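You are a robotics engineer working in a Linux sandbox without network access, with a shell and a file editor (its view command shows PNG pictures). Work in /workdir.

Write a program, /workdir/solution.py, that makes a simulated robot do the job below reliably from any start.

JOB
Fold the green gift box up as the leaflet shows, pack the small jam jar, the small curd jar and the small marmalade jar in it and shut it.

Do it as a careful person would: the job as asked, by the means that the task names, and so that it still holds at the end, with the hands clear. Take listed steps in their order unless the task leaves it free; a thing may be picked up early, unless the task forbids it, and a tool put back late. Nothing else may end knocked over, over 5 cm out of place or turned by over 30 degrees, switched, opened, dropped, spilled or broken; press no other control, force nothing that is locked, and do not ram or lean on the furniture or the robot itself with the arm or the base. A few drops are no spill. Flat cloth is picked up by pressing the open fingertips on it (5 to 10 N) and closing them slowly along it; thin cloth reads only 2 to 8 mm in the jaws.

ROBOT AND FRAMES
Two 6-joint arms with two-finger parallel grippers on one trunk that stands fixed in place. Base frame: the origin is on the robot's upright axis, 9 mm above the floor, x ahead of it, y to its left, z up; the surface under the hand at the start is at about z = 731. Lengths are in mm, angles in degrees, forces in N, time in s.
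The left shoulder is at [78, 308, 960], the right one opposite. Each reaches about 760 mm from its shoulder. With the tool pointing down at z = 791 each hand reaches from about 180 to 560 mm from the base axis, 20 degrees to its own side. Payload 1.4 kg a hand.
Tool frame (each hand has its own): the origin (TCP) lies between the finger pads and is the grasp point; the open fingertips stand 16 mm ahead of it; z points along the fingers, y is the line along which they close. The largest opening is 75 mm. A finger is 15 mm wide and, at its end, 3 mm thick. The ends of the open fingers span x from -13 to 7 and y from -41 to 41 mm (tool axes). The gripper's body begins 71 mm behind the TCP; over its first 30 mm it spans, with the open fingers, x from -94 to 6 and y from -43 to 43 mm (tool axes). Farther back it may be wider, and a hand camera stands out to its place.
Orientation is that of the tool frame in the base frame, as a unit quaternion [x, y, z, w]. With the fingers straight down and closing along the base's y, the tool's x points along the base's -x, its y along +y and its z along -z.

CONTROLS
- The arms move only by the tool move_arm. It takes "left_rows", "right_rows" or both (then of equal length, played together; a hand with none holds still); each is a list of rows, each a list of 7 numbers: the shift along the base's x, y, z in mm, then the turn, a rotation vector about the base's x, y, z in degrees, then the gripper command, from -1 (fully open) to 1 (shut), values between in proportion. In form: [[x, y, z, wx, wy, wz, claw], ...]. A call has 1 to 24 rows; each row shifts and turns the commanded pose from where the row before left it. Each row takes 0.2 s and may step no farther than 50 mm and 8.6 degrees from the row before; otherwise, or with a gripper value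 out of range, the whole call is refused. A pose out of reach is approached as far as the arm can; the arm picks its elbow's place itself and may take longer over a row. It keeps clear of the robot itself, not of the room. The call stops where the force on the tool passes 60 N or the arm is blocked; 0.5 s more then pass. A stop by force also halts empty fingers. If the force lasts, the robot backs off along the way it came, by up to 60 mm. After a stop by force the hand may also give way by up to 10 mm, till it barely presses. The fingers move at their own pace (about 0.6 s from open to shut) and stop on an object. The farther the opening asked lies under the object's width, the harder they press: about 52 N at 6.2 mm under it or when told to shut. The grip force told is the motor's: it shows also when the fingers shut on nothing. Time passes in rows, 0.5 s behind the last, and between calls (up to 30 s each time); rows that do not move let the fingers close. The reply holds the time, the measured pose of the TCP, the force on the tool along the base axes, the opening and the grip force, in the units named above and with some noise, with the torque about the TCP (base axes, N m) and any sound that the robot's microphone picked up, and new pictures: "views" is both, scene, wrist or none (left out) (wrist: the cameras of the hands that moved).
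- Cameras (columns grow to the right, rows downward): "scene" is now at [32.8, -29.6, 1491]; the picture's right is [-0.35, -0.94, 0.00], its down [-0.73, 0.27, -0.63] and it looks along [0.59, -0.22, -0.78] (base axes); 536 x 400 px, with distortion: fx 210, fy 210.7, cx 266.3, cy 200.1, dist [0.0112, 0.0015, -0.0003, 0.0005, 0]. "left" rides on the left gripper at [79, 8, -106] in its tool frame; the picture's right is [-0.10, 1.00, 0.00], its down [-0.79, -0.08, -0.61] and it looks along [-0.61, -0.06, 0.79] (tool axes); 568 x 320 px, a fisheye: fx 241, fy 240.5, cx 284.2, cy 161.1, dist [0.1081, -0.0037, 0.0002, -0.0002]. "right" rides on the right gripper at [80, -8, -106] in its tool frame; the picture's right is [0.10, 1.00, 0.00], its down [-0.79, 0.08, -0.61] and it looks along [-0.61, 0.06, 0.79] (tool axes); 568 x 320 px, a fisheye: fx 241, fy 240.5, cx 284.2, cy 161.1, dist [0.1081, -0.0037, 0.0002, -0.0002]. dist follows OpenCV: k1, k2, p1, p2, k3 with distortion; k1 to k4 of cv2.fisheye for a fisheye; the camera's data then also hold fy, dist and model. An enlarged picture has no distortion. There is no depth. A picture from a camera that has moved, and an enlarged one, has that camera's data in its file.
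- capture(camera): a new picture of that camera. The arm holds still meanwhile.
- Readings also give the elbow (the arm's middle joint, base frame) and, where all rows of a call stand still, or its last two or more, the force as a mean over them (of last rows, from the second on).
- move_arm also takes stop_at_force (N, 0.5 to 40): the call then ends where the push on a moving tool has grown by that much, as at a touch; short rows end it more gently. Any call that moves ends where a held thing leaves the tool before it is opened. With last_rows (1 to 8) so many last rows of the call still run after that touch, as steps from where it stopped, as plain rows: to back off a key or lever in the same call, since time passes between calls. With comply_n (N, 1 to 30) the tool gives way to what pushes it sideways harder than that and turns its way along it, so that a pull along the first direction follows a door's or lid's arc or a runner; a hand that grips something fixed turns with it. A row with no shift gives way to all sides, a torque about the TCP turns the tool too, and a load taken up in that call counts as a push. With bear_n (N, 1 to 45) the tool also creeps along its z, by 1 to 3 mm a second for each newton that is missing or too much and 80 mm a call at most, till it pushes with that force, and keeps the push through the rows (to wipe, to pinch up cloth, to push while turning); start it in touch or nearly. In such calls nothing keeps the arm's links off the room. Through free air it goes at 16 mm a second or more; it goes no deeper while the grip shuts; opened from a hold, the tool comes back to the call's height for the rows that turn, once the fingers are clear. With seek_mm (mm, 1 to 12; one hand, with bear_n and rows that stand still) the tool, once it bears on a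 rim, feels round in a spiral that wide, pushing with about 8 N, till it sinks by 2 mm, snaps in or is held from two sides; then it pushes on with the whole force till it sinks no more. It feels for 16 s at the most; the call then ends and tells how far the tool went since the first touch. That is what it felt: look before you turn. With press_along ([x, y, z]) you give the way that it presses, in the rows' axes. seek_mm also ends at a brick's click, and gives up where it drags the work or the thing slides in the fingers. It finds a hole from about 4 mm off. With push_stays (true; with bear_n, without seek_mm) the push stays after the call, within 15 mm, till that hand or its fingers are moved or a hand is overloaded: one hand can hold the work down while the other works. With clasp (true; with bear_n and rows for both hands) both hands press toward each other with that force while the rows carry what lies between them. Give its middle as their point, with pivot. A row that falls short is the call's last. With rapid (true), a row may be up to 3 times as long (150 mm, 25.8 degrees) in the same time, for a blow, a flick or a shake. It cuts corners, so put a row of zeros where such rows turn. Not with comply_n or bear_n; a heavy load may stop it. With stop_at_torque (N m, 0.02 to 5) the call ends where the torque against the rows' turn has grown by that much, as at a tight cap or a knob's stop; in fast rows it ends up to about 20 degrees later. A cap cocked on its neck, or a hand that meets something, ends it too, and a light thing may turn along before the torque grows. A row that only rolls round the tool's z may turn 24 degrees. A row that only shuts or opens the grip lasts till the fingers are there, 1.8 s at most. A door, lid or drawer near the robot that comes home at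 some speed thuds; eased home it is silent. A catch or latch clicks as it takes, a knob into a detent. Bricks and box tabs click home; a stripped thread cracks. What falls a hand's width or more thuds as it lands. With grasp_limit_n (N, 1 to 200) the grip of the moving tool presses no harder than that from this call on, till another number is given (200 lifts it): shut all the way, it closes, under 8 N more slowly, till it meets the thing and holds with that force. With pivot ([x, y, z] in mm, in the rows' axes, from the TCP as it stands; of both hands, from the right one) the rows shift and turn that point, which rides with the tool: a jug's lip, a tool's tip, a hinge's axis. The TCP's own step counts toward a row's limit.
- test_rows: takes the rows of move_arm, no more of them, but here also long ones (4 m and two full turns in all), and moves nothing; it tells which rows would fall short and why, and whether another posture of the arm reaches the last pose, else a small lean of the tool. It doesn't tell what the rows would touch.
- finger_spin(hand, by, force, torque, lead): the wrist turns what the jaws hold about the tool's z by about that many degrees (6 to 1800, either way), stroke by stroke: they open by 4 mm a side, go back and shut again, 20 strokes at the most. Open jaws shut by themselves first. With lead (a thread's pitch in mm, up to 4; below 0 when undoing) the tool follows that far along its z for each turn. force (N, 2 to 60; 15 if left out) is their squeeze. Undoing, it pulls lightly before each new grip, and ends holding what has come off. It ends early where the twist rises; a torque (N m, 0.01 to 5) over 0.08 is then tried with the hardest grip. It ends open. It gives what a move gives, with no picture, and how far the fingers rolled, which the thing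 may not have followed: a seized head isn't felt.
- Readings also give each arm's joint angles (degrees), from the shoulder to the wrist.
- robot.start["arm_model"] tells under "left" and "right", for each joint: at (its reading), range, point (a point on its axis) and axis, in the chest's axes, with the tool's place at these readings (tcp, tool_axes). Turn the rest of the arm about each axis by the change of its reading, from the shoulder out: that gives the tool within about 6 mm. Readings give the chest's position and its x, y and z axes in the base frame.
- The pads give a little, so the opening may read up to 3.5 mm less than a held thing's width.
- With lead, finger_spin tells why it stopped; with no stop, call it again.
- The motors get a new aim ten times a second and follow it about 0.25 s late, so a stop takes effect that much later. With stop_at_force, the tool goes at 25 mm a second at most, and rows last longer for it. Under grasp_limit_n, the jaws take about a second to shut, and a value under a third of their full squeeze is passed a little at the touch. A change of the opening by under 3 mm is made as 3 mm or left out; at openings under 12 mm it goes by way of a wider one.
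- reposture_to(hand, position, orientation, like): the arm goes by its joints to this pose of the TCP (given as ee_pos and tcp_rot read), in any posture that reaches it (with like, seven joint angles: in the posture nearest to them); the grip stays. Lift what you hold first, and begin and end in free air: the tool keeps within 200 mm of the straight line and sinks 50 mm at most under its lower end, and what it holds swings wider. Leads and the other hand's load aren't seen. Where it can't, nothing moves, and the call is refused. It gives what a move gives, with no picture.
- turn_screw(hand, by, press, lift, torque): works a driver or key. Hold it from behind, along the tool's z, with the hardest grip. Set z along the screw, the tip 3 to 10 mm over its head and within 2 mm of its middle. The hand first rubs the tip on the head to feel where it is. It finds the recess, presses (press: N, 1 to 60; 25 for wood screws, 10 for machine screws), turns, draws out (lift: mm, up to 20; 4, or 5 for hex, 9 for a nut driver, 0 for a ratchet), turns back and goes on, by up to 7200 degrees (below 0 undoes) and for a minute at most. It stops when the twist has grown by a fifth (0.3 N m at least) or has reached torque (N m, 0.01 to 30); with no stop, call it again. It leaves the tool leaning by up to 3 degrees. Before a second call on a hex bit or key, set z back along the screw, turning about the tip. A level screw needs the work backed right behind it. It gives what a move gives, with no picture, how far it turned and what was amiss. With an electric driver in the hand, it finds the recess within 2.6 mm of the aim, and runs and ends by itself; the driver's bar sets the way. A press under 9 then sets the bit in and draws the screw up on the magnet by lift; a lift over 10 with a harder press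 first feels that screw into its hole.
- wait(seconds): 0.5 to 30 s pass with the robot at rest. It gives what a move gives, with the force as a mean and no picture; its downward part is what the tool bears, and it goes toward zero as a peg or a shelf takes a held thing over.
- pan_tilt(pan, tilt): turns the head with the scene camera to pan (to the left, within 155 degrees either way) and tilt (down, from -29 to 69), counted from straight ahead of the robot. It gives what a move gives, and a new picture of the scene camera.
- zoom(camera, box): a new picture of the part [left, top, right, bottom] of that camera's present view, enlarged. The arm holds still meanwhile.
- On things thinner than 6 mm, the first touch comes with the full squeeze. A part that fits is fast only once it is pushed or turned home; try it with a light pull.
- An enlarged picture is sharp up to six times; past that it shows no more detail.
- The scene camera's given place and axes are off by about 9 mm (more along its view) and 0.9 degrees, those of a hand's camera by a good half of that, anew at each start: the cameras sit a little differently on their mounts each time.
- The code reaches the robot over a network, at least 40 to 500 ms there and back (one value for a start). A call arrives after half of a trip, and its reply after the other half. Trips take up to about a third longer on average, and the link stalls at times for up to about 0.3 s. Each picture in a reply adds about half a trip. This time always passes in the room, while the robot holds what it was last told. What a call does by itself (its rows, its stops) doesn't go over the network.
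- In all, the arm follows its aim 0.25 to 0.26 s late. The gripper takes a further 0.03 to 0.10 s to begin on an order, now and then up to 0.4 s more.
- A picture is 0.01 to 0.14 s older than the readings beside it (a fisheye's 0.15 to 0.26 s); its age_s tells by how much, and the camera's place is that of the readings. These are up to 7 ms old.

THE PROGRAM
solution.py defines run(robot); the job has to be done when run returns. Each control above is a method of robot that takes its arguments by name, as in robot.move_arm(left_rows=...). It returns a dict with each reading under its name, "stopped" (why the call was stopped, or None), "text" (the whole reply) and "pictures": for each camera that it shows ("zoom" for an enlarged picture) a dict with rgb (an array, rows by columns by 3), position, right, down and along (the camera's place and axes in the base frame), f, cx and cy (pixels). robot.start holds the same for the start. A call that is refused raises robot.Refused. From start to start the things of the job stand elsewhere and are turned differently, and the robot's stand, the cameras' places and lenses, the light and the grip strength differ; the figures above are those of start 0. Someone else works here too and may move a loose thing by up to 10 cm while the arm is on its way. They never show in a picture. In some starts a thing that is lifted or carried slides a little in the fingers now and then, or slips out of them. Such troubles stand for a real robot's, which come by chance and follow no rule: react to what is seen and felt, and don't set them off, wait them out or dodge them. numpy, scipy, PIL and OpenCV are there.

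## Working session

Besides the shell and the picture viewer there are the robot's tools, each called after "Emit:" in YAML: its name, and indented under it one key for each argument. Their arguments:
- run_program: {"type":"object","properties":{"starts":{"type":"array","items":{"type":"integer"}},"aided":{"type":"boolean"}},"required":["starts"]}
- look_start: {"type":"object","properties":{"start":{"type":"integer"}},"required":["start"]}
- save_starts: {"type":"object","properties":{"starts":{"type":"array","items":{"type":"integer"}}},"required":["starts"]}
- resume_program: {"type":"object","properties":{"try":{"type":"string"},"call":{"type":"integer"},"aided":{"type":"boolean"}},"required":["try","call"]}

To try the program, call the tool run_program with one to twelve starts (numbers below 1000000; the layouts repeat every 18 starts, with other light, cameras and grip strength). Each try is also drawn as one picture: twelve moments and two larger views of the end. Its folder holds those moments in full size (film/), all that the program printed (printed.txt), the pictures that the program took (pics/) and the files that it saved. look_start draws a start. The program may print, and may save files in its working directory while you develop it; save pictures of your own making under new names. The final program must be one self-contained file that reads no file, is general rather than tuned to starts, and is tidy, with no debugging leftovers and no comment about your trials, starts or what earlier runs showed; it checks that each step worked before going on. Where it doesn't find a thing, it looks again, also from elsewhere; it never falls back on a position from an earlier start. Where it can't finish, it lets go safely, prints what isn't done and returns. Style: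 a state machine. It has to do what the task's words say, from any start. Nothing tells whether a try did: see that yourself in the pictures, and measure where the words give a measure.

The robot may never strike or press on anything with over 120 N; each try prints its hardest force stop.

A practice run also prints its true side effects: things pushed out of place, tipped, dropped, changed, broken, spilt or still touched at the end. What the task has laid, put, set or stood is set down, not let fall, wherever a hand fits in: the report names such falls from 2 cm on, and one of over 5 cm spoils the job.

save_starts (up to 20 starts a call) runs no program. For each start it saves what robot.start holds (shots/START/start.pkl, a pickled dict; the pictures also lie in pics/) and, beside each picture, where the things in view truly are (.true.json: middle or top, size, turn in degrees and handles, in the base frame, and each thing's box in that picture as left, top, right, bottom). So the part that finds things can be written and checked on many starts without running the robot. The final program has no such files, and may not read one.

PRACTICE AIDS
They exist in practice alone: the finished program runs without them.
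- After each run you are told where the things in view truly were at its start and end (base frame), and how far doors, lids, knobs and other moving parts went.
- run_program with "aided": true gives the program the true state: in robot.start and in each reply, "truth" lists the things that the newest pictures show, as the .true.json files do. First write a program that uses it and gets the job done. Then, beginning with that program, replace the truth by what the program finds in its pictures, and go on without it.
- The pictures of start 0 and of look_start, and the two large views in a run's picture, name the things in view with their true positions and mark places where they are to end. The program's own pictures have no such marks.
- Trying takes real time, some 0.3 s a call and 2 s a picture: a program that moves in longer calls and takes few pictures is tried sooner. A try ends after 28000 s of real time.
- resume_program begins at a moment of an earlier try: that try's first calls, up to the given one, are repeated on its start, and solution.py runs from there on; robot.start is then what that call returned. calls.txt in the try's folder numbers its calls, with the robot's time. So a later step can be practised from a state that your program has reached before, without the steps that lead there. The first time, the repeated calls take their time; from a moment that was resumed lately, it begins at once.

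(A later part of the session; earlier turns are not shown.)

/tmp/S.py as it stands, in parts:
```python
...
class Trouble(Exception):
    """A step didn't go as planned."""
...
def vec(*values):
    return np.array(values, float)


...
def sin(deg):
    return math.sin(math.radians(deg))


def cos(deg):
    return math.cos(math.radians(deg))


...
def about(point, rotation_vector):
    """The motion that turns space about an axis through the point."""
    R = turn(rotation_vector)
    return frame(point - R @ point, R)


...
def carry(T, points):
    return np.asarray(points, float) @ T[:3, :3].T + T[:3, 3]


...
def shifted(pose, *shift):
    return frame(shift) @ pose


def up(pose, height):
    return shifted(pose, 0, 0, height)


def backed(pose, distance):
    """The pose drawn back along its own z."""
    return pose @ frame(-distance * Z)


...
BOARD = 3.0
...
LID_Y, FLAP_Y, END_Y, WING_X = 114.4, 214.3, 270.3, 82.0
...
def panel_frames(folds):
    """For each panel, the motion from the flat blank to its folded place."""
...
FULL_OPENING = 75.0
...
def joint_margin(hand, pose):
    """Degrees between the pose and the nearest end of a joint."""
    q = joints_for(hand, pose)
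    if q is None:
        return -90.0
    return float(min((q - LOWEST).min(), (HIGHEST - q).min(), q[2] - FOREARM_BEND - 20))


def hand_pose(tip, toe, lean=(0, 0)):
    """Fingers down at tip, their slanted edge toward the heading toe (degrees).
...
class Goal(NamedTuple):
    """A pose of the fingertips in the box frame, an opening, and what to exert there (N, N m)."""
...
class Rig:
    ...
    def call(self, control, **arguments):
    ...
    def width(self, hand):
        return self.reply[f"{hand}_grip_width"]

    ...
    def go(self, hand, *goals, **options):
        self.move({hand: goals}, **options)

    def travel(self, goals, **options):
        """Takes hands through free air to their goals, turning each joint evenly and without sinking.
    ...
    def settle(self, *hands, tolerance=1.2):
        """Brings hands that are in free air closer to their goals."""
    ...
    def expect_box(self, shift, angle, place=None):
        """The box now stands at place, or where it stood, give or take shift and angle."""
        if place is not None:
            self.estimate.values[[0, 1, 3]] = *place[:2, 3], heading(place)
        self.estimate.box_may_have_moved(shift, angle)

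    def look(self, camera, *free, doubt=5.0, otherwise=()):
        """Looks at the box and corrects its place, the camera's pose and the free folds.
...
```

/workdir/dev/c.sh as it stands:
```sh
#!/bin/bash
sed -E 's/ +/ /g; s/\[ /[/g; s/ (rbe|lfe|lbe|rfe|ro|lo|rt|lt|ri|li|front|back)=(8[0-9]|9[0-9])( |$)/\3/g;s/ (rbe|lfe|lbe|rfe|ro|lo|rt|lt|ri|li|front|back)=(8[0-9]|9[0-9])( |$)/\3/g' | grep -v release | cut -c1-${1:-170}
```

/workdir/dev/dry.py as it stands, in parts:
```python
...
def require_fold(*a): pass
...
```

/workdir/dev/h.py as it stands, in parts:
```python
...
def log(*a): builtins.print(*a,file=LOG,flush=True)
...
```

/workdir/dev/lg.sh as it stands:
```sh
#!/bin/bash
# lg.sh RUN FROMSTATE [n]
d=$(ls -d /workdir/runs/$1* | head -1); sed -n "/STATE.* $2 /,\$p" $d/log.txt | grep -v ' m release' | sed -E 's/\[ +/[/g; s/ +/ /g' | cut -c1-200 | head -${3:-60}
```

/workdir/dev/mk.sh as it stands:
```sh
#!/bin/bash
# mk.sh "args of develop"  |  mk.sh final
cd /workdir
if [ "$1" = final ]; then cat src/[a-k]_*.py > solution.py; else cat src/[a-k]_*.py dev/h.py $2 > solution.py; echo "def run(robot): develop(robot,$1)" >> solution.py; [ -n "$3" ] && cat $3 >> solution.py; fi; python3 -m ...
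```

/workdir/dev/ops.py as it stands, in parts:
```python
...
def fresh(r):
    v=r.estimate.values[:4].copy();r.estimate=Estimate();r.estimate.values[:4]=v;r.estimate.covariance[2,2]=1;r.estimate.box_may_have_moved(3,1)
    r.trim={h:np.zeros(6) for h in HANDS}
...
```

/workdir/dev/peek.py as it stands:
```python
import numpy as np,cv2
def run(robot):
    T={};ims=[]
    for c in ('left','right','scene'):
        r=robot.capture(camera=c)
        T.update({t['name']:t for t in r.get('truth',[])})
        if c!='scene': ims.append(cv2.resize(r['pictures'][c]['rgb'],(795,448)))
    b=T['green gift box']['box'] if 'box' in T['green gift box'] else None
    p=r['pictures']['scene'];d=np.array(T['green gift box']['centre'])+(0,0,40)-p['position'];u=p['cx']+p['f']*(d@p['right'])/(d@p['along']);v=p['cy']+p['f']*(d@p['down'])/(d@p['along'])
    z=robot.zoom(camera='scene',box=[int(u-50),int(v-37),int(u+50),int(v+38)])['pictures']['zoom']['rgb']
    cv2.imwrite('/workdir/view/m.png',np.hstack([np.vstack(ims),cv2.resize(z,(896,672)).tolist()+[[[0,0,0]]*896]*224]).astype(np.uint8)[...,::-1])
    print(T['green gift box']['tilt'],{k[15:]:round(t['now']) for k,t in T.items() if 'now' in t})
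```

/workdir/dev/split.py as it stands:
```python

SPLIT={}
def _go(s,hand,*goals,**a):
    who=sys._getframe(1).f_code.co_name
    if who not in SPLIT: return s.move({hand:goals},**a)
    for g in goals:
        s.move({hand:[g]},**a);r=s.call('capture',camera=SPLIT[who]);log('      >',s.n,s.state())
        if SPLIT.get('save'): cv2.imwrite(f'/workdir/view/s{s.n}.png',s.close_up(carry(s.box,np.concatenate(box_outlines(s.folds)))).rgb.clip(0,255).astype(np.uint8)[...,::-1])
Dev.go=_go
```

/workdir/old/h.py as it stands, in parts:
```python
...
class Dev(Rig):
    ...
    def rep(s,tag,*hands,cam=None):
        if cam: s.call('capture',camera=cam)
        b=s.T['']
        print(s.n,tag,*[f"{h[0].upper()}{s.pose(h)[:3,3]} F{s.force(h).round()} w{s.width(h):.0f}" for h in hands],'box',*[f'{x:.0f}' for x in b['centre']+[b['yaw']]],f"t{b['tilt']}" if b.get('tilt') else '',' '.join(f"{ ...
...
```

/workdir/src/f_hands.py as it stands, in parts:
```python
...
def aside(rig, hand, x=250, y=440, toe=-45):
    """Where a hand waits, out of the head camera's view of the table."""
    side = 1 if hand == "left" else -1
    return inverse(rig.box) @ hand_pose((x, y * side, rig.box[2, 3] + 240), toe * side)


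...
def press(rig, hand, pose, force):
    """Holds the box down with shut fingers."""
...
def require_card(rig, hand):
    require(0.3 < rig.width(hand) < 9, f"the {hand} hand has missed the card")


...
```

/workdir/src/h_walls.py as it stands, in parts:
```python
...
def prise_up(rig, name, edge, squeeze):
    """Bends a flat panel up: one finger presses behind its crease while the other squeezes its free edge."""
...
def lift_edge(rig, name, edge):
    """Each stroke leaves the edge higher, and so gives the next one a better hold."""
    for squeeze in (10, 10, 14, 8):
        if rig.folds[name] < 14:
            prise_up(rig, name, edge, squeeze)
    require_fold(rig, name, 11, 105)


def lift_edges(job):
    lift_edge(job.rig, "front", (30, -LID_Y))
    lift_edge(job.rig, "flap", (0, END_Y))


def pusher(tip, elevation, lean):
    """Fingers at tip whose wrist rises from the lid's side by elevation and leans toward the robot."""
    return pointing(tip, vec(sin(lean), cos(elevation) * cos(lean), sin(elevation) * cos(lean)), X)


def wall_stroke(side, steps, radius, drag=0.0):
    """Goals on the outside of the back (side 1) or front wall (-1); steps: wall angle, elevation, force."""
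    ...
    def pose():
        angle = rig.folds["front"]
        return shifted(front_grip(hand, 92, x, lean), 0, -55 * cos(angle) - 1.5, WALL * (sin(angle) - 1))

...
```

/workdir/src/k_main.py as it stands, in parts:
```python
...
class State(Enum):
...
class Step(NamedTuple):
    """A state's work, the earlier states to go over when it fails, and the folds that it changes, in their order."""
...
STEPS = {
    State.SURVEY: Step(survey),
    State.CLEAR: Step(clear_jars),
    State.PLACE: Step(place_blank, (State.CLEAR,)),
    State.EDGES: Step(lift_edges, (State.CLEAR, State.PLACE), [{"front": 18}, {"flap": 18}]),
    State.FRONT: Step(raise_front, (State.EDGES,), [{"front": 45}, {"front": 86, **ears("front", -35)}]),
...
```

```bash
cd /workdir && dev/lg.sh 129_start59 EDGES 400 | grep -v -e ' J ' | dev/c.sh | sed -n 1,62p; grep -h 'look prise_up' runs/129_start59/log.txt | grep flap= | awk '{print $NF}' | tr '\n' ' '
```

```text
STATE 110 EDGES box 394 -2 -174 
 111 m prise_up R[37 -86 64] lag[0 0 -2] F[0 0 -1] w73.6 L[103 -453 239] lag[-2 2 1] F[0 0 1] w0.0
 112 m prise_up R[30 -83 15] lag[0 0 -1] F[0 0 -1] w73.6
 113 look prise_up r #15 163/202 err[-1.1 3.4] -0.4
 114 m prise_up R[34 -80 8] lag[-4 -3 6] F[0 0 0] w73.6
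 115 m prise_up R[31 -82 12] lag[-1 -1 2] F[0 0 1] w73.6
 116 m prise_up R[32 -83 13] lag[-2 0 1] F[0 0 2] w73.6
 117 m prise_up R[34 -81 0] lag[-4 -1 3] F[0 0 -2] w73.6
 118 m prise_up R[39 -82 -9] lag[-9 -1 11] F[0 -1 -25] w73.6
 119 m prise_up R[39 -79 -12] lag[-9 -2 15] F[1 -1 -29] w70.0
 120 m prise_up R[37 -77 -3] lag[-7 -3 10] F[1 -2 -20] w69.7
 121 m prise_up R[39 -76 1] lag[-9 -3 10] F[1 0 -19] w66.9
 122 m prise_up R[39 -77 5] lag[-9 0 11] F[1 1 -18] w61.6
 123 m prise_up R[34 -81 13] lag[-4 3 3] F[0 1 -7] w74.5
 124 m prise_up R[39 -83 81] lag[-1 -3 1] F[0 0 0] w74.8
 125 look prise_up r #16 290/302 err[-2.8 4.5] -0.5 front=6/7
 126 m prise_up R[40 -83 60] lag[-3 -3 2] F[0 0 -1] w74.8 L[99 -448 240] lag[-1 -1 0] F[0 0 0] w0.0
 127 m prise_up R[31 -82 14] lag[-1 -1 0] F[0 0 -1] w74.8
 128 look prise_up r #17 172/191 err[-2.6 4.2] -0.6
 129 m prise_up R[32 -79 0] lag[-2 -4 2] F[0 0 -3] w74.8
 130 m prise_up R[37 -81 -7] lag[-7 -2 9] F[0 -1 -26] w74.8
 131 m prise_up R[38 -78 -10] lag[-8 -2 12] F[0 0 -30] w70.8
 132 m prise_up R[37 -78 -2] lag[-7 -2 9] F[0 -2 -21] w67.5
 133 m prise_up R[38 -77 1] lag[-8 -2 10] F[1 -1 -20] w64.7
 134 m prise_up R[39 -77 5] lag[-9 0 11] F[1 1 -18] w59.6
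 135 m prise_up R[35 -84 14] lag[-5 7 2] F[0 2 -7] w74.2
 136 m prise_up R[38 -87 81] lag[0 0 1] F[0 0 0] w74.5
 137 look prise_up r #18 287/299 err[-2.6 4.8] -0.5 front=10/11
 138 m prise_up R[37 -87 61] lag[-1 2 0] F[0 0 -1] w74.5 L[99 -449 240] lag[-1 -1 0] F[0 0 0] w0.0
 139 m prise_up R[30 -81 14] lag[0 -2 0] F[0 0 -1] w74.5
 140 look prise_up r #19 184/203 err[-2.5 4.6] -0.6
 141 m prise_up R[31 -80 1] lag[-1 -3 2] F[0 0 -3] w74.5
 142 m prise_up R[36 -79 -8] lag[-6 -4 10] F[0 -1 -26] w74.5
 143 m prise_up R[38 -77 -13] lag[-8 -4 15] F[1 0 -29] w70.3
 144 m prise_up R[36 -76 -2] lag[-6 -4 9] F[1 -2 -21] w69.4
 145 m prise_up R[38 -78 1] lag[-8 -1 10] F[1 0 -19] w59.9
 146 m prise_up R[38 -77 4] lag[-8 -1 12] F[1 1 -18] w59.4
 147 m prise_up R[33 -84 14] lag[-3 7 2] F[0 2 -7] w74.5
 148 m prise_up R[37 -86 81] lag[2 0 0] F[0 0 0] w75.0
 149 look prise_up r #20 286/297 err[-2.5 4.8] -0.4 front=12/13
 150 m prise_up R[35 -87 61] lag[1 2 1] F[0 0 -1] w75.0 L[99 -449 240] lag[-1 -1 0] F[0 0 0] w0.0
 151 m prise_up R[27 -82 14] lag[3 -1 0] F[0 0 -1] w75.0
 152 look prise_up r #21 192/208 err[-2.5 4.6] -0.5
 153 m prise_up R[30 -81 12] lag[0 -2 2] F[0 0 -1] w75.0
 154 m prise_up R[31 -81 10] lag[-1 -2 4] F[0 0 1] w75.0
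 155 m prise_up R[31 -82 12] lag[-1 -1 2] F[0 0 1] w75.0
 156 m prise_up R[33 -81 0] lag[-3 -2 2] F[0 0 -3] w75.0
 157 m prise_up R[37 -81 -7] lag[-7 -2 9] F[0 -1 -26] w75.0
 158 m prise_up R[39 -77 -11] lag[-9 -3 14] F[1 0 -30] w68.6
 159 m prise_up R[37 -76 -2] lag[-7 -4 9] F[1 -2 -21] w68.0
 160 m prise_up R[38 -75 1] lag[-8 -4 10] F[1 -1 -20] w64.7
 161 m prise_up R[39 -75 5] lag[-9 -3 11] F[1 0 -18] w61.6
 162 m prise_up R[34 -81 14] lag[-4 4 2] F[0 1 -7] w74.5
 163 m prise_up R[35 -86 82] lag[3 0 0] F[0 0 -1] w75.0
 164 look prise_up r #22 281/295 err[-2.4 3.8] -0.4 front=14/15
 165 m prise_up R[-2 242 60] lag[2 -1 2] F[0 0 1] w75.0 L[99 -451 239] lag[-1 0 1] F[0 0 1] w0.0
 166 m prise_up R[-2 239 15] lag[2 0 -2] F[0 0 -3] w75.0
 167 look prise_up r #23 173/193 err[-2.8 3.4] -0.5
 168 m prise_up R[2 239 11] lag[-2 -1 2] F[0 0 -2] w75.0
 169 m prise_up R[2 239 12] lag[-2 0 2] F[0 0 -1] w75.0
 170 m prise_up R[2 238 12] lag[-2 1 2] F[0 0 0] w75.0
 171 m prise_up R[3 239 -1] lag[-3 0 3] F[0 0 -2] w75.0
flap=2/0 flap=2/0 flap=3/0 flap=2/0 flap=3/0 flap=3/0 flap=2/0 flap=2/0 flap=3/0 flap=3/0 flap=2/0 flap=3/0 flap=3/0 flap=3/0 flap=3/0 flap=3/0 
```

```bash
cd /workdir && sed -n '/^   171 m/,/^   200 m/p' runs/129_start59/log.txt | grep -v -e ' J ' | dev/c.sh; for r in runs/12[29]_start*/; do echo -n "$r "; grep -h 'look prise_up' $r/log.txt | grep -e flap= -e front= | awk '{print $NF}' | sed 's/flap=/f/; s/front=//' | tr '\n' ' ' | cut -c1-90; echo; done | grep -v '^$'; cp dev/peek.py solution.py
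```

```text
 171 m prise_up R[3 239 -1] lag[-3 0 3] F[0 0 -2] w75.0
 172 m prise_up R[5 240 -8] lag[-5 -1 9] F[1 2 -25] w75.0
 173 m prise_up R[6 237 -9] lag[-6 -1 10] F[1 2 -30] w66.4
 174 m prise_up R[3 234 -1] lag[-3 2 7] F[0 4 -21] w46.2
 175 m prise_up R[4 245 4] lag[-4 -9 2] F[0 1 -9] w75.0
 176 m prise_up R[-1 243 84] lag[1 -1 -3] F[0 0 0] w75.0
 177 look prise_up r #24 204/213 err[-2.6 1.4] -0.6 flap=2/0
 178 m prise_up R[-1 241 63] lag[1 0 -2] F[0 0 -2] w75.0 L[100 -452 239] lag[-1 0 1] F[0 0 1] w0.0
 179 m prise_up R[-3 239 12] lag[3 0 1] F[0 0 -1] w75.0
 180 look prise_up r #25 174/192 err[-2.8 2.4] -0.5
 181 m prise_up R[0 237 13] lag[0 2 1] F[0 0 -1] w75.0
 182 m prise_up R[3 237 0] lag[-3 2 2] F[0 0 -3] w75.0
 183 m prise_up R[3 239 -6] lag[-3 0 8] F[0 2 -26] w74.8
 184 m prise_up R[6 236 -8] lag[-6 0 10] F[1 2 -31] w68.6
 185 m prise_up R[3 235 0] lag[-3 1 7] F[0 4 -21] w68.0
 186 m prise_up R[3 229 3] lag[-3 7 8] F[0 4 -21] w48.2
 187 m prise_up R[3 239 10] lag[-3 -4 1] F[0 1 -9] w75.0
 188 m prise_up R[-1 243 79] lag[1 -1 3] F[0 0 3] w75.0
 189 look prise_up r #26 202/211 err[-3.2 1.1] -0.5 flap=2/0
 190 m prise_up R[-1 242 62] lag[1 0 0] F[0 0 -2] w75.0 L[98 -453 239] lag[0 1 1] F[0 0 1] w0.0
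 191 m prise_up R[-1 240 12] lag[1 -1 2] F[0 0 -1] w75.0
 192 look prise_up r #27 203/212 err[-2.3 1.7] -0.3
 193 m prise_up R[-1 238 12] lag[1 1 2] F[0 0 0] w75.0
 194 m prise_up R[-1 237 0] lag[1 2 2] F[0 0 -2] w75.0
 195 m prise_up R[-1 240 -6] lag[1 -1 7] F[0 2 -25] w75.0
 196 m prise_up R[2 237 -8] lag[-2 -1 9] F[0 2 -30] w66.1
 197 m prise_up R[0 240 1] lag[0 -4 5] F[0 3 -22] w57.7
 198 m prise_up R[0 235 4] lag[0 0 7] F[0 3 -21] w45.4
 199 m prise_up R[0 247 12] lag[0 -12 -1] F[0 -1 -9] w74.8
 200 m prise_up R[-1 243 82] lag[1 -1 -1] F[0 0 1] w75.0
runs/122_start36/ 8/8 13/12 16/16 f10/9 f16/15 
runs/122_start40/ 7/7 12/12 15/15 f9/8 f12/12 f16/16 
runs/122_start41/ 7/8 12/12 15/16 f9/8 f15/14 
runs/122_start42/ 8/8 12/12 15/15 f9/9 f15/14 
runs/122_start43/ 
runs/122_start44/ 8/8 12/12 15/15 f10/9 f15/14 
runs/122_start47/ 8/7 12/12 15/15 f8/7 f14/12 f17/16 
runs/122_start48/ 7/7 13/12 16/15 f10/9 f15/14 
runs/122_start49/ 4/5 10/10 13/14 15/16 f9/8 f12/12 f17/17 
runs/122_start50/ 8/7 12/12 15/14 f2/0 f9/8 f15/13 
runs/122_start51/ 9/8 13/13 16/16 f5/4 f5/4 f6/5 f11/10 f16/16 
runs/122_start52/ 8/8 12/12 16/16 f9/9 f15/14 
runs/129_start55/ 6/5 11/11 13/14 15/16 f9/10 f14/14 f18/18 
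runs/129_start56/ 7/7 12/12 15/16 f10/9 f15/15 
runs/129_start57/ 8/8 13/13 15/16 f10/10 f16/15 
runs/129_start59/ 6/7 10/11 12/13 14/15 f2/0 f2/0 f3/0 f2/0 f3/0 f3/0 f2/0 f2/0 f3/0 f3/0 f2/0 f3/0 f3/0 f3/
runs/129_start61/ 8/8 13/13 16/16 f9/9 f13/14 f18/18 
runs/129_start63/ 8/8 12/13 15/15 f9/9 f14/14 
runs/129_start64/ 8/8 12/12 15/15 f10/9 f13/13 f18/18 
runs/129_start65/ 8/8 13/13 15/15 f8/8 f11/11 f16/15 
runs/129_start67/ 8/8 12/12 14/14 f2/0 f11/10 f15/14 
runs/129_start68/ 8/7 13/12 15/15 f1/0 f9/9 f15/15 
runs/129_start71/ 1/0 8/8 13/12 16/15 f10/8 f15/14 
runs/129_start79/ 8/7 11/11 14/14 f10/9 f14/12 f18/17 
```

```bash
cd /workdir && grep STATE runs/129_start59/log.txt | cut -c1-40 | head -12; cat > /tmp/tr.py <<'EOF'

def prise_x(rig, name, edge, squeeze, inward, down, gap=5.5, lift=4, pre=-2.4):
    hand, span = "right", 74
    out, edge = np.sign(edge[1]) * Y, vec(*edge, 0)
    axis = np.cross(out, Z)
    def standing(lean):
        level = up(about(edge, lean * Y) @ hand_pose(edge + (gap - span / 2) * out, 180), 6 * sin(lean))
        return about(edge + gap * out, pre * axis) @ level
    def goal(pose, inner, outer, opening):
        arm = pose[:3, 1] * np.sign(pose[:3, 1] @ out) * span / 2000
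        return Goal(pose, opening, inner + outer, np.cross(arm, outer - inner))
    def tipped(angle):
        return about(edge - (span - gap) * out + BOARD * Z, angle * axis) @ shifted(landed, *(-gap / 2 * out))
    R=[]
    def note():
        rig.call('capture',camera='right');p=rig.pose(hand)
        R.append(f"[{rig.fresh[name]['now']:.0f} w{rig.width(hand):.0f} y{p[1,3]:.0f} t{math.degrees(math.asin(p[2,1]*np.sign(p[:3,1]@out))):.0f} b{rig.T['']['centre'][1]:.0f}]")
    landed = max(map(standing, range(0, 31, 3)), key=lambda pose: min(joint_margin(hand, rig.box @ pose), 20))
    holding = -down * Z - inward * out
    rig.travel({hand: Goal(backed(landed, 60), span), "left": aside(rig, "left")})
    rig.go(hand, up(landed, 12))
    rig.look(hand)
    rig.settle(hand, tolerance=2.5)
    rig.go(hand, goal(landed, -Z, -Z, span), speed=30)
    rig.go(hand, goal(landed, -20 * Z, -8 * Z, span), speed=100);note()
    rig.go(hand, goal(tipped(0), holding, -5 * Z, 0), grasp_limit_n=squeeze, rest=2);note()
    angle = 0
    while angle < 8 and rig.width(hand) > 57:
        angle += 8
        rig.go(hand, goal(tipped(angle), holding, lift * Z, 0), speed=40);note()
    rig.go(hand, goal(tipped(angle), -10 * Z, 0 * Z, FULL_OPENING), rest=1)
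    rig.go(hand, tipped(angle), backed(tipped(angle), 25), backed(landed, 80), grasp_limit_n=200)
    rig.folds[name] = 3
    rig.expect_box(8, 2)
    rig.look(hand, name, doubt=6);note()
    log('X',squeeze,inward,down,gap,lift,pre,*R)
def edges(job):
    for v in [(10,2,29),(7,2,29),(14,2,29),(14,7,29),(10,6,29),(18,10,29),(14,4,38),(18,8,38),(24,14,38)]:
        prise_x(job.rig,'flap',(0,END_Y),*v)
    raise Trouble('end')
STEPS[State.EDGES]=Step(edges)
EOF
n=$(grep 'STATE.*EDGES' runs/129_start59/log.txt | sed -n 2p | awk '{print $2}'); echo $n; dev/mk.sh "resume=('129_start59',$n),most=1" /tmp/tr.py
```

```text
STATE 0 SURVEY box 425 128 39 
STATE 8 CLEAR box 425 128 39  jam[357, 4
STATE 26 PLACE box 425 128 39  jam[357, 
STATE 110 EDGES box 394 -2 -174 
STATE 222 RECOVER box 394 -2 -174 
STATE 225 CLEAR box 394 -2 -174  jam[357
STATE 229 PLACE box 394 -2 -174  jam[357
STATE 229 EDGES box 394 -2 -174 
STATE 283 RECOVER box 394 -1 -174 
STATE 286 CLEAR box 394 -1 -174  jam[357
STATE 290 PLACE box 394 -1 -174  jam[357
STATE 290 EDGES box 394 -1 -174 
229
```

Emit:
resume_program:
  try: "129_start59"
  call: 229
  aided: true

```text
start 59: the program ran to its end; ended at 417 s after 143 calls; force stops 0; side effects: none; picture: runs/135_start59/film.png
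truly, at the start (base frame, mm): green gift box middle [425.0, 128.0, 737.0], turned 39.0 degrees; small jam jar middle [357.0, 434.0, 755.0], turned 6.0 degrees; green gift box inside top [422.0, 131.0, 738.0], turned 39.0 degrees; small curd jar middle [539.0, 411.0, 755.0], turned 66.0 degrees; small marmalade jar middle [448.0, -106.0, 755.0], turned -112.0 degrees; green gift box left inner wall middle [274.0, 7.0, 737.0], turned to -0.0 degrees (shut 90.0, open 0.0); green gift box left wall top middle [300.0, 28.0, 737.0], turned to -0.0 degrees (shut 90.0, open 0.0); green gift box left outer wall middle [327.0, 50.0, 737.0], turned to -0.0 degrees (shut 90.0, open 0.0); green gift box left front ear middle [388.0, -6.0, 737.0], turned to -0.0 degrees (shut 90.0, open 0.0); green gift box lid middle [321.0, 256.0, 737.0], turned to -0.0 degrees (shut 90.0, open 0.0); green gift box right lid wing middle [403.0, 322.0, 737.0], turned to 0.0 degrees (shut 90.0, open 0.0); green gift box tuck flap middle [273.0, 317.0, 737.0], turned to -0.0 degrees (shut 90.0, open 0.0); green gift box left back ear middle [286.0, 121.0, 737.0], turned to 0.0 degrees (shut 90.0, open 0.0); green gift box back wall middle [372.0, 193.0, 737.0], turned to -0.0 degrees (shut 90.0, open 0.0); green gift box right back ear middle [461.0, 262.0, 737.0], turned to 0.0 degrees (shut 90.0, open 0.0); green gift box left lid wing middle [240.0, 190.0, 737.0], turned to 0.0 degrees (shut 90.0, open 0.0)
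truly, at the end (base frame, mm): green gift box middle [394.0, -2.0, 737.0], turned -174.0 degrees; small jam jar middle [357.0, 434.0, 755.0], turned 6.0 degrees; green gift box inside top [395.0, -6.0, 738.0], turned -174.0 degrees; small curd jar middle [539.0, 411.0, 755.0], turned 66.0 degrees; small marmalade jar middle [626.0, -275.0, 755.0], turned -126.0 degrees; green gift box tuck flap middle [421.0, -243.0, 737.0], turned to 0.0 degrees (shut 90.0, open 0.0); green gift box lid middle [412.0, -166.0, 737.0], turned to -0.0 degrees (shut 90.0, open 0.0); green gift box left lid wing middle [517.0, -154.0, 737.0], turned to 0.1 degrees (shut 90.0, open 0.0); green gift box right lid wing middle [308.0, -177.0, 737.0], turned to 0.1 degrees (shut 90.0, open 0.0); green gift box back wall middle [403.0, -85.0, 737.0], turned to -0.0 degrees (shut 90.0, open 0.0); green gift box left back ear middle [515.0, -71.0, 737.0], turned to 0.0 degrees (shut 90.0, open 0.0); green gift box right back ear middle [291.0, -96.0, 737.0], turned to 0.3 degrees (shut 90.0, open 0.0); green gift box left outer wall middle [518.0, 12.0, 737.0], turned to 0.0 degrees (shut 90.0, open 0.0); green gift box right outer wall middle [270.0, -16.0, 737.0], turned to 0.0 degrees (shut 90.0, open 0.0); green gift box left wall top middle [553.0, 16.0, 737.0], turned to -0.0 degrees (shut 90.0, open 0.0); green gift box right wall top middle [235.0, -20.0, 737.0], turned to 0.2 degrees (shut 90.0, open 0.0)
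truly, parts that move: green gift box left inner wall turns from 90 (shut) to 0 (open) degrees: -0 at the start, -0 to -0 on the way, 0 at the end; green gift box left wall top turns from 90 (shut) to 0 (open) degrees: -0 at the start, -0 to -0 on the way, -0 at the end; green gift box left outer wall turns from 90 (shut) to 0 (open) degrees: -0 at the start, -0 to -0 on the way, 0 at the end; green gift box left front ear turns from 90 (shut) to 0 (open) degrees: -0 at the start, -0 to 0.1 on the way, 0 at the end; green gift box lid turns from 90 (shut) to 0 (open) degrees: -0 at the start, -0 to -0 on the way, -0 at the end; green gift box right lid wing turns from 90 (shut) to 0 (open) degrees: 0 at the start, 0 to 0.1 on the way, 0.1 at the end; green gift box tuck flap turns from 90 (shut) to 0 (open) degrees: -0 at the start, -0 to 10.4 on the way, 0 at the end; green gift box left back ear turns from 90 (shut) to 0 (open) degrees: 0 at the start, 0 to 0 on the way, 0 at the end
Trying to lift the blank's edges off the table: end.
```

```bash
cd /workdir && grep -e '^X' -e '!' runs/135*/log.txt
```

```text
X 10 2 29 5.5 4 -2.4 [0 w75 y241 t-2 b-2] [0 w68 y237 t-2 b-2] [10 w63 y238 t7 b-2] [0 w75 y241 t-2 b-2]
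X 7 2 29 5.5 4 -2.4 [0 w75 y241 t-1 b-2] [0 w66 y237 t-2 b-2] [9 w65 y236 t6 b-2] [0 w75 y240 t-2 b-2]
X 14 2 29 5.5 4 -2.4 [0 w75 y241 t-1 b-2] [0 w66 y238 t-2 b-2] [10 w54 y243 t8 b-2] [0 w75 y241 t-2 b-2]
X 14 7 29 5.5 4 -2.4 [0 w75 y239 t-1 b-2] [0 w68 y233 t-2 b-2] [10 w67 y232 t6 b-2] [0 w75 y242 t-2 b-2]
X 10 6 29 5.5 4 -2.4 [0 w75 y241 t-1 b-2] [0 w69 y234 t-2 b-2] [10 w66 y234 t6 b-2] [0 w75 y242 t-3 b-2]
X 18 10 29 5.5 4 -2.4 [0 w75 y240 t-1 b-2] [0 w66 y233 t-2 b-2] [10 w62 y234 t6 b-2] [0 w75 y242 t-2 b-2]
X 14 4 38 5.5 4 -2.4 [0 w75 y241 t-1 b-2] [0 w67 y236 t-1 b-2] [10 w66 y235 t7 b-2] [0 w75 y243 t-2 b-2]
X 18 8 38 5.5 4 -2.4 [0 w75 y241 t-1 b-2] [0 w67 y235 t-2 b-2] [10 w62 y235 t7 b-2] [0 w75 y238 t-2 b-2]
X 24 14 38 5.5 4 -2.4 [0 w75 y241 t-1 b-2] [0 w64 y232 t-2 b-2] [10 w54 y235 t7 b-2] [0 w75 y241 t-2 b-2]
!! Trying to lift the blank's edges off the table: end.
```

```bash
cd /workdir && sed -i 's/while angle < 8 and/while angle < 24 and/; s/for v in \[.*\]:/for v in [(14,7,33),(14,7,33),(14,7,33)]:/; s/rig.folds\[name\] = 3/rig.folds[name] = 9/' /tmp/tr.py && dev/mk.sh "resume=('129_start59',229),most=1" /tmp/tr.py
```

```text
(no output)
```

Emit:
resume_program:
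  try: "129_start59"
  call: 229
  aided: true

```text
start 59: the program ran to its end; ended at 341 s after 61 calls; force stops 0; side effects: none; picture: runs/136_start59/film.png
truly, at the start (base frame, mm): green gift box middle [425.0, 128.0, 737.0], turned 39.0 degrees; small jam jar middle [357.0, 434.0, 755.0], turned 6.0 degrees; green gift box inside top [422.0, 131.0, 738.0], turned 39.0 degrees; small curd jar middle [539.0, 411.0, 755.0], turned 66.0 degrees; small marmalade jar middle [448.0, -106.0, 755.0], turned -112.0 degrees; green gift box left inner wall middle [274.0, 7.0, 737.0], turned to -0.0 degrees (shut 90.0, open 0.0); green gift box left wall top middle [300.0, 28.0, 737.0], turned to -0.0 degrees (shut 90.0, open 0.0); green gift box left outer wall middle [327.0, 50.0, 737.0], turned to -0.0 degrees (shut 90.0, open 0.0); green gift box left front ear middle [388.0, -6.0, 737.0], turned to -0.0 degrees (shut 90.0, open 0.0); green gift box lid middle [321.0, 256.0, 737.0], turned to -0.0 degrees (shut 90.0, open 0.0); green gift box right lid wing middle [403.0, 322.0, 737.0], turned to 0.0 degrees (shut 90.0, open 0.0); green gift box tuck flap middle [273.0, 317.0, 737.0], turned to -0.0 degrees (shut 90.0, open 0.0); green gift box left back ear middle [286.0, 121.0, 737.0], turned to 0.0 degrees (shut 90.0, open 0.0); green gift box back wall middle [372.0, 193.0, 737.0], turned to -0.0 degrees (shut 90.0, open 0.0); green gift box right back ear middle [461.0, 262.0, 737.0], turned to 0.0 degrees (shut 90.0, open 0.0); green gift box left lid wing middle [240.0, 190.0, 737.0], turned to 0.0 degrees (shut 90.0, open 0.0)
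truly, at the end (base frame, mm): green gift box middle [394.0, -2.0, 737.0], turned -174.0 degrees; small jam jar middle [357.0, 434.0, 755.0], turned 6.0 degrees; green gift box inside top [395.0, -6.0, 738.0], turned -174.0 degrees; small curd jar middle [539.0, 411.0, 755.0], turned 66.0 degrees; small marmalade jar middle [626.0, -275.0, 755.0], turned -126.0 degrees; green gift box tuck flap middle [421.0, -242.0, 742.0], turned to 11.4 degrees (shut 90.0, open 0.0); green gift box lid middle [412.0, -166.0, 737.0], turned to -0.0 degrees (shut 90.0, open 0.0); green gift box left lid wing middle [517.0, -154.0, 737.0], turned to 0.1 degrees (shut 90.0, open 0.0); green gift box right lid wing middle [308.0, -177.0, 737.0], turned to 0.0 degrees (shut 90.0, open 0.0); green gift box back wall middle [403.0, -85.0, 737.0], turned to -0.0 degrees (shut 90.0, open 0.0); green gift box left back ear middle [515.0, -71.0, 737.0], turned to 0.0 degrees (shut 90.0, open 0.0); green gift box right back ear middle [291.0, -96.0, 737.0], turned to 0.3 degrees (shut 90.0, open 0.0); green gift box left outer wall middle [518.0, 12.0, 737.0], turned to -0.0 degrees (shut 90.0, open 0.0); green gift box right outer wall middle [270.0, -16.0, 737.0], turned to -0.0 degrees (shut 90.0, open 0.0); green gift box left wall top middle [553.0, 15.0, 737.0], turned to -0.0 degrees (shut 90.0, open 0.0); green gift box right wall top middle [235.0, -20.0, 737.0], turned to 0.2 degrees (shut 90.0, open 0.0)
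truly, parts that move: green gift box left inner wall turns from 90 (shut) to 0 (open) degrees: -0 at the start, -0 to -0 on the way, -0 at the end; green gift box left wall top turns from 90 (shut) to 0 (open) degrees: -0 at the start, -0 to -0 on the way, -0 at the end; green gift box left outer wall turns from 90 (shut) to 0 (open) degrees: -0 at the start, -0 to -0 on the way, -0 at the end; green gift box left front ear turns from 90 (shut) to 0 (open) degrees: -0 at the start, -0 to -0 on the way, -0 at the end; green gift box lid turns from 90 (shut) to 0 (open) degrees: -0 at the start, -0 to -0 on the way, -0 at the end; green gift box right lid wing turns from 90 (shut) to 0 (open) degrees: 0 at the start, 0 to 0 on the way, 0 at the end; green gift box tuck flap turns from 90 (shut) to 0 (open) degrees: -0 at the start, -0 to 32.8 on the way, 11.4 at the end; green gift box left back ear turns from 90 (shut) to 0 (open) degrees: 0 at the start, 0 to 0 on the way, 0 at the end
Trying to lift the blank's edges off the table: end.
```

```bash
cd /workdir && grep -e '^X' -e '!' runs/136*/log.txt
```

```text
X 14 7 33 5.5 4 -2.4 [0 w75 y241 t-1 b-2] [0 w67 y235 t-2 b-2] [10 w65 y233 t6 b-2] [18 w62 y232 t14 b-2] [25 w54 y234 t22 b-2] [7 w75 y243 t-2 b-2]
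X 14 7 33 5.5 4 -2.4 [7 w75 y240 t-2 b-2] [7 w68 y234 t-2 b-2] [17 w68 y232 t6 b-2] [26 w59 y233 t15 b-2] [33 w54 y234 t23 b-2] [11 w74 y240 t-2 b-2]
X 14 7 33 5.5 4 -2.4 [11 w74 y243 t-2 b-2] [11 w64 y235 t-2 b-2] [21 w62 y234 t6 b-2] [29 w53 y235 t15 b-2] [11 w75 y241 t-2 b-2]
!! Trying to lift the blank's edges off the table: end.
```

```bash
cd /workdir && cat > /tmp/e.py <<'EOF'
import sys; sys.path.insert(0,'dev'); from ed import F
f=F('h_')
f.rep("    holding = -29 * Z - 2 * out\n","    holding = -32 * Z - (squeeze - 6) * out\n")
f.cut('def lift_edge(rig, name, edge):','def lift_edges(job):','''def lift_edge(rig, name, edge):
    """Each stroke leaves the edge higher, and so gives the next one a better hold. A slip asks for more squeeze."""
    squeeze = 11
    for _ in range(5):
        before = rig.folds[name]
        if before < 14:
            prise_up(rig, name, edge, squeeze)
        if rig.folds[name] < before + 3.5:
            squeeze = min(squeeze + 3, 17)
    require_fold(rig, name, 11, 105)


''')
f.cut('def raise_back(job):','''    rig.go(hand, *wall_stroke(1, [(25, 30, 0)''','''def pull_lid_up(rig, hand):
    """Pinches the flap and swings the lid up taut, so that only the back wall's crease gives."""
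    def entering(y, z):
        return Goal(pusher(vec(0, END_Y + y, z) + 15 * vec(0, -sin(33), cos(33)), 33, 10), 30)

    def on_flap(back, lid, flap, pull=0):
        tip = carry(panel_frames({"back": back, "lid": lid, "flap": flap})["flap"], (0, END_Y - 20, BOARD / 2))
        return Goal(pusher(tip, back + lid + flap, 10), push=pull * vec(0, cos(back + 15), sin(back + 15)))

    rig.go(hand, entering(25, 15))
    rig.look(hand, "flap", doubt=4)
    rig.go(hand, entering(20, 5))
    rig.settle(hand)
    grip, sprung = on_flap(5, 4, 22).pose, on_flap(38, 0, 13).pose
    rig.go(hand, entering(-14, 5), grip, Goal(grip, 0), speed=100, rest=2, grasp_limit_n=200)
    require_card(rig, hand)
    rig.go(hand, *[on_flap(*step, 4) for step in ((20, 3, 18), (40, 2, 12), (60, 2, 6), (80, 2, 0))], speed=100)
    require_card(rig, hand)
    rig.folds.update(back=38)
    rig.go(hand, on_flap(60, 1, 6, 2), sprung, Goal(sprung, 24), None, backed(sprung, 45), speed=120)


def raise_back(job):
    """Once the lid has been pulled up, a finger gets behind the wall and folds it far over."""
    rig, hand, other = job.rig, "right", "left"
    if rig.folds["back"] > 70:
        return
    hold, outside = pusher((-22, -24, 4), 107, 7), Goal(pusher((0, END_Y + 10, 85), 33, 10), 0)
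    rig.travel({hand: outside, other: Goal(up(hold, 90), 0)})
    press(rig, other, hold, 22)
    if rig.folds["back"] < 28:
        pull_lid_up(rig, hand)
    before = dict(rig.folds)
    rig.go(hand, outside, pusher((-30, 170, 25), 33, 10), speed=120)
''')
f.rep('''"front", "back", "lid", "flap", doubt=8)''','''"front", "back", "lid", "flap", doubt=8, otherwise=[before])''')
EOF
python3 /tmp/e.py; cat dev/split.py > /tmp/tr.py; echo "SPLIT.update(pull_lid_up='scene');TRACE.update(raise_back='scene')" >> /tmp/tr.py; dev/mk.sh "resume=('129_start64',222),most=1,until='TURN'" /tmp/tr.py; python3 dev/dry.py "4,7,16,3" TURN 2>&1 | tail -8
```

```text
  BACK raise_back:142 hands=18
== 7 [445.   0.] -172 [450.   0.] -90 slides 23 calls 160 rows 557 looks 30
  BACK raise_back:142 hands=18
== 16 [395.   0.] -175 [400.   0.] -90 slides 34 calls 187 rows 675 looks 34
  CLEAR move_jar:151 Lleaflet=-10
  BACK raise_back:142 hands=18
== 3 [415.   0.] -175 [420.   0.] -90 slides 28 calls 181 rows 677 looks 34
  BACK raise_back:142 hands=18
```

Emit:
resume_program:
  try: "129_start64"
  call: 222
  aided: true

```text
start 64: the program ran to its end; ended at 329 s after 50 calls; force stops 0; side effects: none; picture: runs/137_start64/film.png
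truly, at the start (base frame, mm): green gift box middle [378.0, 13.0, 750.0], turned -66.0 degrees; small jam jar middle [547.0, 221.0, 768.0], turned -179.0 degrees; green gift box inside top [381.0, 14.0, 751.0], turned -66.0 degrees; small curd jar middle [448.0, 307.0, 768.0], turned 30.0 degrees; small marmalade jar middle [609.0, -188.0, 768.0], turned 60.0 degrees; green gift box front wall middle [302.0, -22.0, 750.0], turned to 0.0 degrees (shut 90.0, open 0.0); green gift box right front ear middle [350.0, -124.0, 750.0], turned to -0.0 degrees (shut 90.0, open 0.0); green gift box left front ear middle [257.0, 81.0, 750.0], turned to -0.0 degrees (shut 90.0, open 0.0); green gift box right outer wall middle [429.0, -101.0, 750.0], turned to -0.0 degrees (shut 90.0, open 0.0); green gift box right wall top middle [444.0, -133.0, 750.0], turned to -0.0 degrees (shut 90.0, open 0.0); green gift box right inner wall middle [458.0, -164.0, 750.0], turned to -0.0 degrees (shut 90.0, open 0.0); green gift box left outer wall middle [326.0, 126.0, 750.0], turned to -0.0 degrees (shut 90.0, open 0.0); green gift box back wall middle [454.0, 47.0, 750.0], turned to -0.0 degrees (shut 90.0, open 0.0); green gift box right back ear middle [498.0, -56.0, 750.0], turned to 0.0 degrees (shut 90.0, open 0.0); green gift box left wall top middle [312.0, 158.0, 750.0], turned to -0.0 degrees (shut 90.0, open 0.0); green gift box left inner wall middle [298.0, 189.0, 750.0], turned to -0.0 degrees (shut 90.0, open 0.0)
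truly, at the end (base frame, mm): green gift box middle [390.0, 16.0, 750.0], turned -175.0 degrees; small jam jar middle [618.0, 306.0, 768.0], turned -169.0 degrees; green gift box inside top [391.0, 12.0, 751.0], turned -175.0 degrees; small curd jar middle [435.0, 422.0, 768.0], turned 46.0 degrees; small marmalade jar middle [642.0, -253.0, 768.0], turned 53.0 degrees; green gift box front wall middle [385.0, 73.0, 780.0], turned to 78.1 degrees (shut 90.0, open 0.0); green gift box back wall middle [395.0, -38.0, 781.0], turned to 85.6 degrees (shut 90.0, open 0.0); green gift box tuck flap middle [403.0, -120.0, 911.0], turned to 13.2 degrees (shut 90.0, open 0.0); green gift box lid middle [399.0, -74.0, 850.0], turned to -37.6 degrees (shut 90.0, open 0.0); green gift box left front ear middle [492.0, 95.0, 777.0], turned to -31.5 degrees (shut 90.0, open 0.0); green gift box left lid wing middle [503.0, -64.0, 849.0], turned to -1.4 degrees (shut 90.0, open 0.0); green gift box left back ear middle [503.0, -42.0, 778.0], turned to -40.1 degrees (shut 90.0, open 0.0); green gift box left outer wall middle [515.0, 27.0, 750.0], turned to 0.0 degrees (shut 90.0, open 0.0); green gift box right front ear middle [275.0, 74.0, 777.0], turned to -31.6 degrees (shut 90.0, open 0.0); green gift box right lid wing middle [294.0, -83.0, 850.0], turned to 0.3 degrees (shut 90.0, open 0.0); green gift box right back ear middle [290.0, -62.0, 778.0], turned to -40.1 degrees (shut 90.0, open 0.0)
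truly, parts that move: green gift box front wall turns from 90 (shut) to 0 (open) degrees: 0 at the start, 0 to 85.2 on the way, 78.1 at the end; green gift box right front ear turns from 90 (shut) to 0 (open) degrees: -0 at the start, -37.7 to -0 on the way, -31.6 at the end; green gift box left front ear turns from 90 (shut) to 0 (open) degrees: -0 at the start, -37.7 to -0 on the way, -31.5 at the end; green gift box right outer wall turns from 90 (shut) to 0 (open) degrees: -0 at the start, -0 to -0 on the way, 0 at the end; green gift box right wall top turns from 90 (shut) to 0 (open) degrees: -0 at the start, -0 to -0 on the way, -0 at the end; green gift box right inner wall turns from 90 (shut) to 0 (open) degrees: -0 at the start, -0 to -0 on the way, -0 at the end; green gift box left outer wall turns from 90 (shut) to 0 (open) degrees: -0 at the start, -0 to -0 on the way, 0 at the end; green gift box back wall turns from 90 (shut) to 0 (open) degrees: -0 at the start, -0.1 to 159.9 on the way, 85.6 at the end
```

```bash
cd /workdir && cat runs/137*/log.txt | grep -v ' J ' | grep -v -e 'm press' -e lift_off -e let_go -e 'm pinch' | sed -E 's/ (lfe|rfe)=-?[0-9]+//g; s/ +/ /g' | cut -c1-150 | sed -n 5,60p
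```

```text
 226 look press l #0 162/169 err[ 6. -5.2] -0.9
 227 m _go L[-22 -27 3] lag[0 3 1] F[ 0 1 -4] w0.0
 228 m _go L[-22 -30 0] lag[0 6 4] F[ 0 1 -23] w0.0
 229 m _go R[ 0 287 26] lag[0 0 1] F[0 0 0] w30.0
 > 230 box 390 14 -175 front=79 flap=18
 231 look pull_lid_up r #1 171/201 err[ 7.8 -9.1] -0.6 flap=19/18
 232 m _go R[ 0 283 16] lag[ 0 -1 1] F[ 0 -1 -1] w30.0
 > 233 box 390 14 -175 front=79 flap=18
 234 m pull_lid_up R[ 0 281 17] lag[0 1 1] F[ 0 -1 -1] w30.0
 235 m _go R[ 1 248 16] lag[-1 0 2] F[0 0 1] w30.0
 > 236 box 390 14 -175 flap=18 front=79
 237 m _go R[ 2 244 38] lag[-2 -1 3] F[0 0 1] w30.0
 > 238 box 390 14 -175 flap=18 front=79 lid=2 back=2
 239 m _go R[ 2 244 39] lag[-2 0 2] F[0 0 1] w2.1
 > 240 box 390 14 -175 flap=24 front=79 lid=4 back=3
 241 m _go R[ 1 232 81] lag[-1 -3 4] F[0 3 3] w2.0
 > 242 box 391 14 -175 flap=19 front=79 lid=8 back=14
 243 m _go R[ 0 200 134] lag[ 0 -5 4] F[0 2 5] w2.0
 > 244 box 391 14 -175 flap=14 front=79 back=32 lid=9
 245 m _go R[ 2 147 178] lag[-2 -3 0] F[0 1 5] w2.0
 > 246 box 391 13 -175 flap=8 front=79 back=54 lid=8
 247 m _go R[ 3 86 199] lag[-3 -4 -1] F[ 0 -2 3] w2.1
 > 248 box 391 13 -175 flap=4 front=79 back=74 lid=6
 249 m _go R[ 2 149 177] lag[-2 -4 0] F[ 0 -1 2] w2.1
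 > 250 box 391 13 -175 flap=8 front=79 back=56 lid=4
 251 m _go R[ 2 204 130] lag[-2 -2 0] F[ 0 -2 -1] w2.0
 > 252 box 391 13 -175 flap=14 front=79 back=35 lid=2
 253 m _go R[ 3 204 128] lag[-3 -1 2] F[ 0 -1 -1] w23.9
 > 254 box 391 13 -175 flap=14 front=79 back=33
 255 m _go R[ 3 204 128] lag[-3 -1 2] F[ 0 -1 -1] w23.9
 > 256 box 391 13 -175 flap=14 front=79 back=33
 257 m _go R[ 9 230 165] lag[-1 0 -1] F[0 1 1] w23.9
 > 258 box 391 13 -175 front=79 flap=15 back=31
 259 m _go R[-28 168 26] lag[-2 2 -1] F[ 0 -1 -1] w0.0
 260 m _go R[-28 80 50] lag[-2 0 2] F[ 0 -2 1] w0.0
 261 m raise_back R[-24 23 59] lag[-6 10 -1] F[ 0 -6 -1] w0.0 L[-21 -26 0] lag[-1 2 4] F[ 0 5 -22] w0.0
 > 262 box 391 14 -175 front=78 back=114 lid=-11 flap=11
 263 m raise_back R[-24 5 47] lag[-6 7 -1] F[ 0 -7 -6] w0.0 L[-21 -26 0] lag[-1 2 4] F[ 0 4 -22] w0.0
 > 264 box 390 15 -175 front=78 back=134 lid=-35 flap=5
 265 m raise_back R[-23 -9 20] lag[-7 8 8] F[ 1 -9 -23] w0.0 L[-21 -26 0] lag[-1 2 4] F[ 0 5 -22] w0.0
 > 266 box 390 15 -175 back=160 front=78 lid=-71 lbe=-72 flap=13 rbe=-72
 267 m raise_back R[-30 81 52] lag[ 0 -1 0] F[ 0 -1 0] w0.0 L[-21 -28 0] lag[-1 4 4] F[ 0 1 -22] w0.0
 > 268 box 390 15 -175 front=78 lid=-38 back=86 lbe=-40 flap=13 rbe=-40
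 269 m _go R[-30 210 84] lag[ 0 0 -1] F[0 0 0] w0.0
 270 m _go L[-23 -28 20] lag[1 0 0] F[0 0 1] w0.0
 271 m _go L[-21 -29 99] lag[0 1 0] F[0 0 1] w0.0
 272 look raise_back l #2 185/212 err[ 6.9 -7.1] -0.4 front=78/78 back=84/86 lid=-35/-38 flap=13/13
STATE 272 TURN box 390 16 -175 front=78 back=86 flap=13 lid=-38 lbe=-40 rbe=-40
END 272 State.TURN box 390 16 -175 front=78 back=86 flap=13 lid=-38 lbe=-40 rbe=-40 cpu 9
```

```bash
cd /workdir && cat > /tmp/e.py <<'EOF'
import sys; sys.path.insert(0,'dev'); from ed import F
f=F('h_')
f.rep("((20, 3, 18), (40, 2, 12), (60, 2, 6), (80, 2, 0))","((20, 3, 18), (42, 2, 12), (65, 2, 6), (88, 2, -2))")
f.rep("on_flap(38, 0, 13).pose","on_flap(41, 0, 13).pose").rep("on_flap(60, 1, 6, 2)","on_flap(65, 1, 6, 2)")
EOF
python3 /tmp/e.py; dev/lg.sh 129_start67 TUCK 80 | grep -v -e ' J ' -e 'm look_at' -e lift_off -e 'm press ' | dev/c.sh
```

```text
STATE 460 TUCK box 400 21 -89 lw=87 flap=68 lid=36 rw=87
 461 m tuck_flap L[-188 -15 139] lag[-2 0 1] F[-1 0 2] w0.0 R[191 -16 139] lag[-1 1 1] F[0 0 1] w70.1
 463 look press l #79 255/300 err[-9.4 2.6] 0.7
 466 m tuck_flap R[28 -11 160] lag[0 -4 0] F[0 0 -1] w70.1
 467 look tuck_flap r #80 111/132 err[-8.6 3.2] 0.7 lid=35/36 flap=69/68
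 468 m tuck_flap R[29 -13 135] lag[-1 -1 0] F[0 0 -1] w67.1 L[-97 -12 57] lag[9 8 9] F[1 0 -26] w0.0
 469 m tuck_flap R[28 -18 115] lag[0 2 2] F[0 1 0] w67.1 L[-97 -13 57] lag[9 9 9] F[1 0 -26] w0.0
 470 m tuck_flap R[30 -13 106] lag[-2 2 2] F[0 2 -1] w61.3 L[-97 -13 57] lag[9 9 9] F[1 -1 -26] w0.0
 471 m tuck_flap R[31 -12 96] lag[-3 7 6] F[0 3 -1] w49.0 L[-97 -13 57] lag[9 9 9] F[1 -2 -26] w0.0
 472 look glance r #81 116/136 err[-7.2 1. ] 0.3 lid=50/52 flap=117/115
 473 m tuck_flap R[31 -21 76] lag[-3 6 8] F[1 2 0] w48.9 L[-97 -13 57] lag[9 9 9] F[1 -2 -26] w0.0
 474 m tuck_flap R[28 -30 81] lag[0 -3 0] F[0 -2 -4] w57.8 L[-98 -12 58] lag[10 8 8] F[1 1 -26] w0.0
 475 m tuck_flap R[27 -33 78] lag[1 -8 -12] F[-3 1 -12] w68.3 L[-98 -12 57] lag[10 8 9] F[2 0 -26] w0.0
 476 m tuck_flap R[28 -33 76] lag[0 -8 -12] F[-3 1 -17] w68.5 L[-98 -12 57] lag[10 8 9] F[1 0 -26] w0.0
 477 m tuck_flap R[29 -31 80] lag[-1 -2 -4] F[0 1 -1] w74.9
 484 look look_at_lid r #82 215/220 err[-10.1 3.2] 0.6 lid=65 flap=105
STATE 485 SHUT box 400 21 -89 lw=88 rw=88 li=86
 486 m press_lid R[-1 -37 139] lag[1 -1 1] F[0 0 0] w0.0
 487 m press_lid R[2 -42 94] lag[-2 4 -29] F[-6 4 -17] w0.0
 488 m press_lid R[3 -43 91] lag[-3 5 -26] F[-5 3 -28] w0.0
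 493 look look_at_lid r #88 215/222 err[-10.3 3.5] 0.5 lid=71 flap=103
!! Trying to press the lid home: the lid panel stands at 71 degrees.
STATE 502 RECOVER box 400 21 -89 lw=89 rw=89 ro=90
 503 m search_box L[-418 -128 240] lag[-1 0 0] F[0 0 0] w14.0 R[461 -150 239] lag[-1 -1 1] F[0 0 0] w75.0
 505 look search_box s #94 269/294 err[-7.3 4.7] 0.7 lid=72 flap=103
 508 look look_at_lid r #101 212/220 err[-9.3 4.3] 0.6 lid=71 flap=103
STATE 509 LID box 400 21 -89 lw=89 rw=89 li=86 lid=71
STATE 509 TUCK box 400 21 -89 lw=89 rw=89 li=86 lid=71
STATE 509 SHUT box 400 21 -89 lw=89 rw=89 li=86 lid=71
 510 m press_lid R[-3 -38 140] lag[3 0 0] F[0 0 0] w0.0
 511 m press_lid R[3 -48 62] lag[-3 10 3] F[0 1 -3] w0.0
 512 m press_lid R[4 -53 55] lag[-4 15 10] F[1 0 -18] w0.0
 517 look look_at_lid r #107 237/241 err[-9.6 4.2] 0.4 lid=92 flap=88/88
STATE 518 CHECK box 400 21 -89 lfe=89 lw=89 rw=89 lid=92
 519 m search_box L[-418 -128 241] lag[0 -2 -1] F[0 0 1] w14.0 R[463 -152 241] lag[-1 0 -1] F[0 0 1] w74.8
 521 look search_box s #113 303/330 err[-7.7 4.2] 0.7 lid=91 flap=88
END 521 None box 400 21 -89 li=86 lw=89 cpu 179
```

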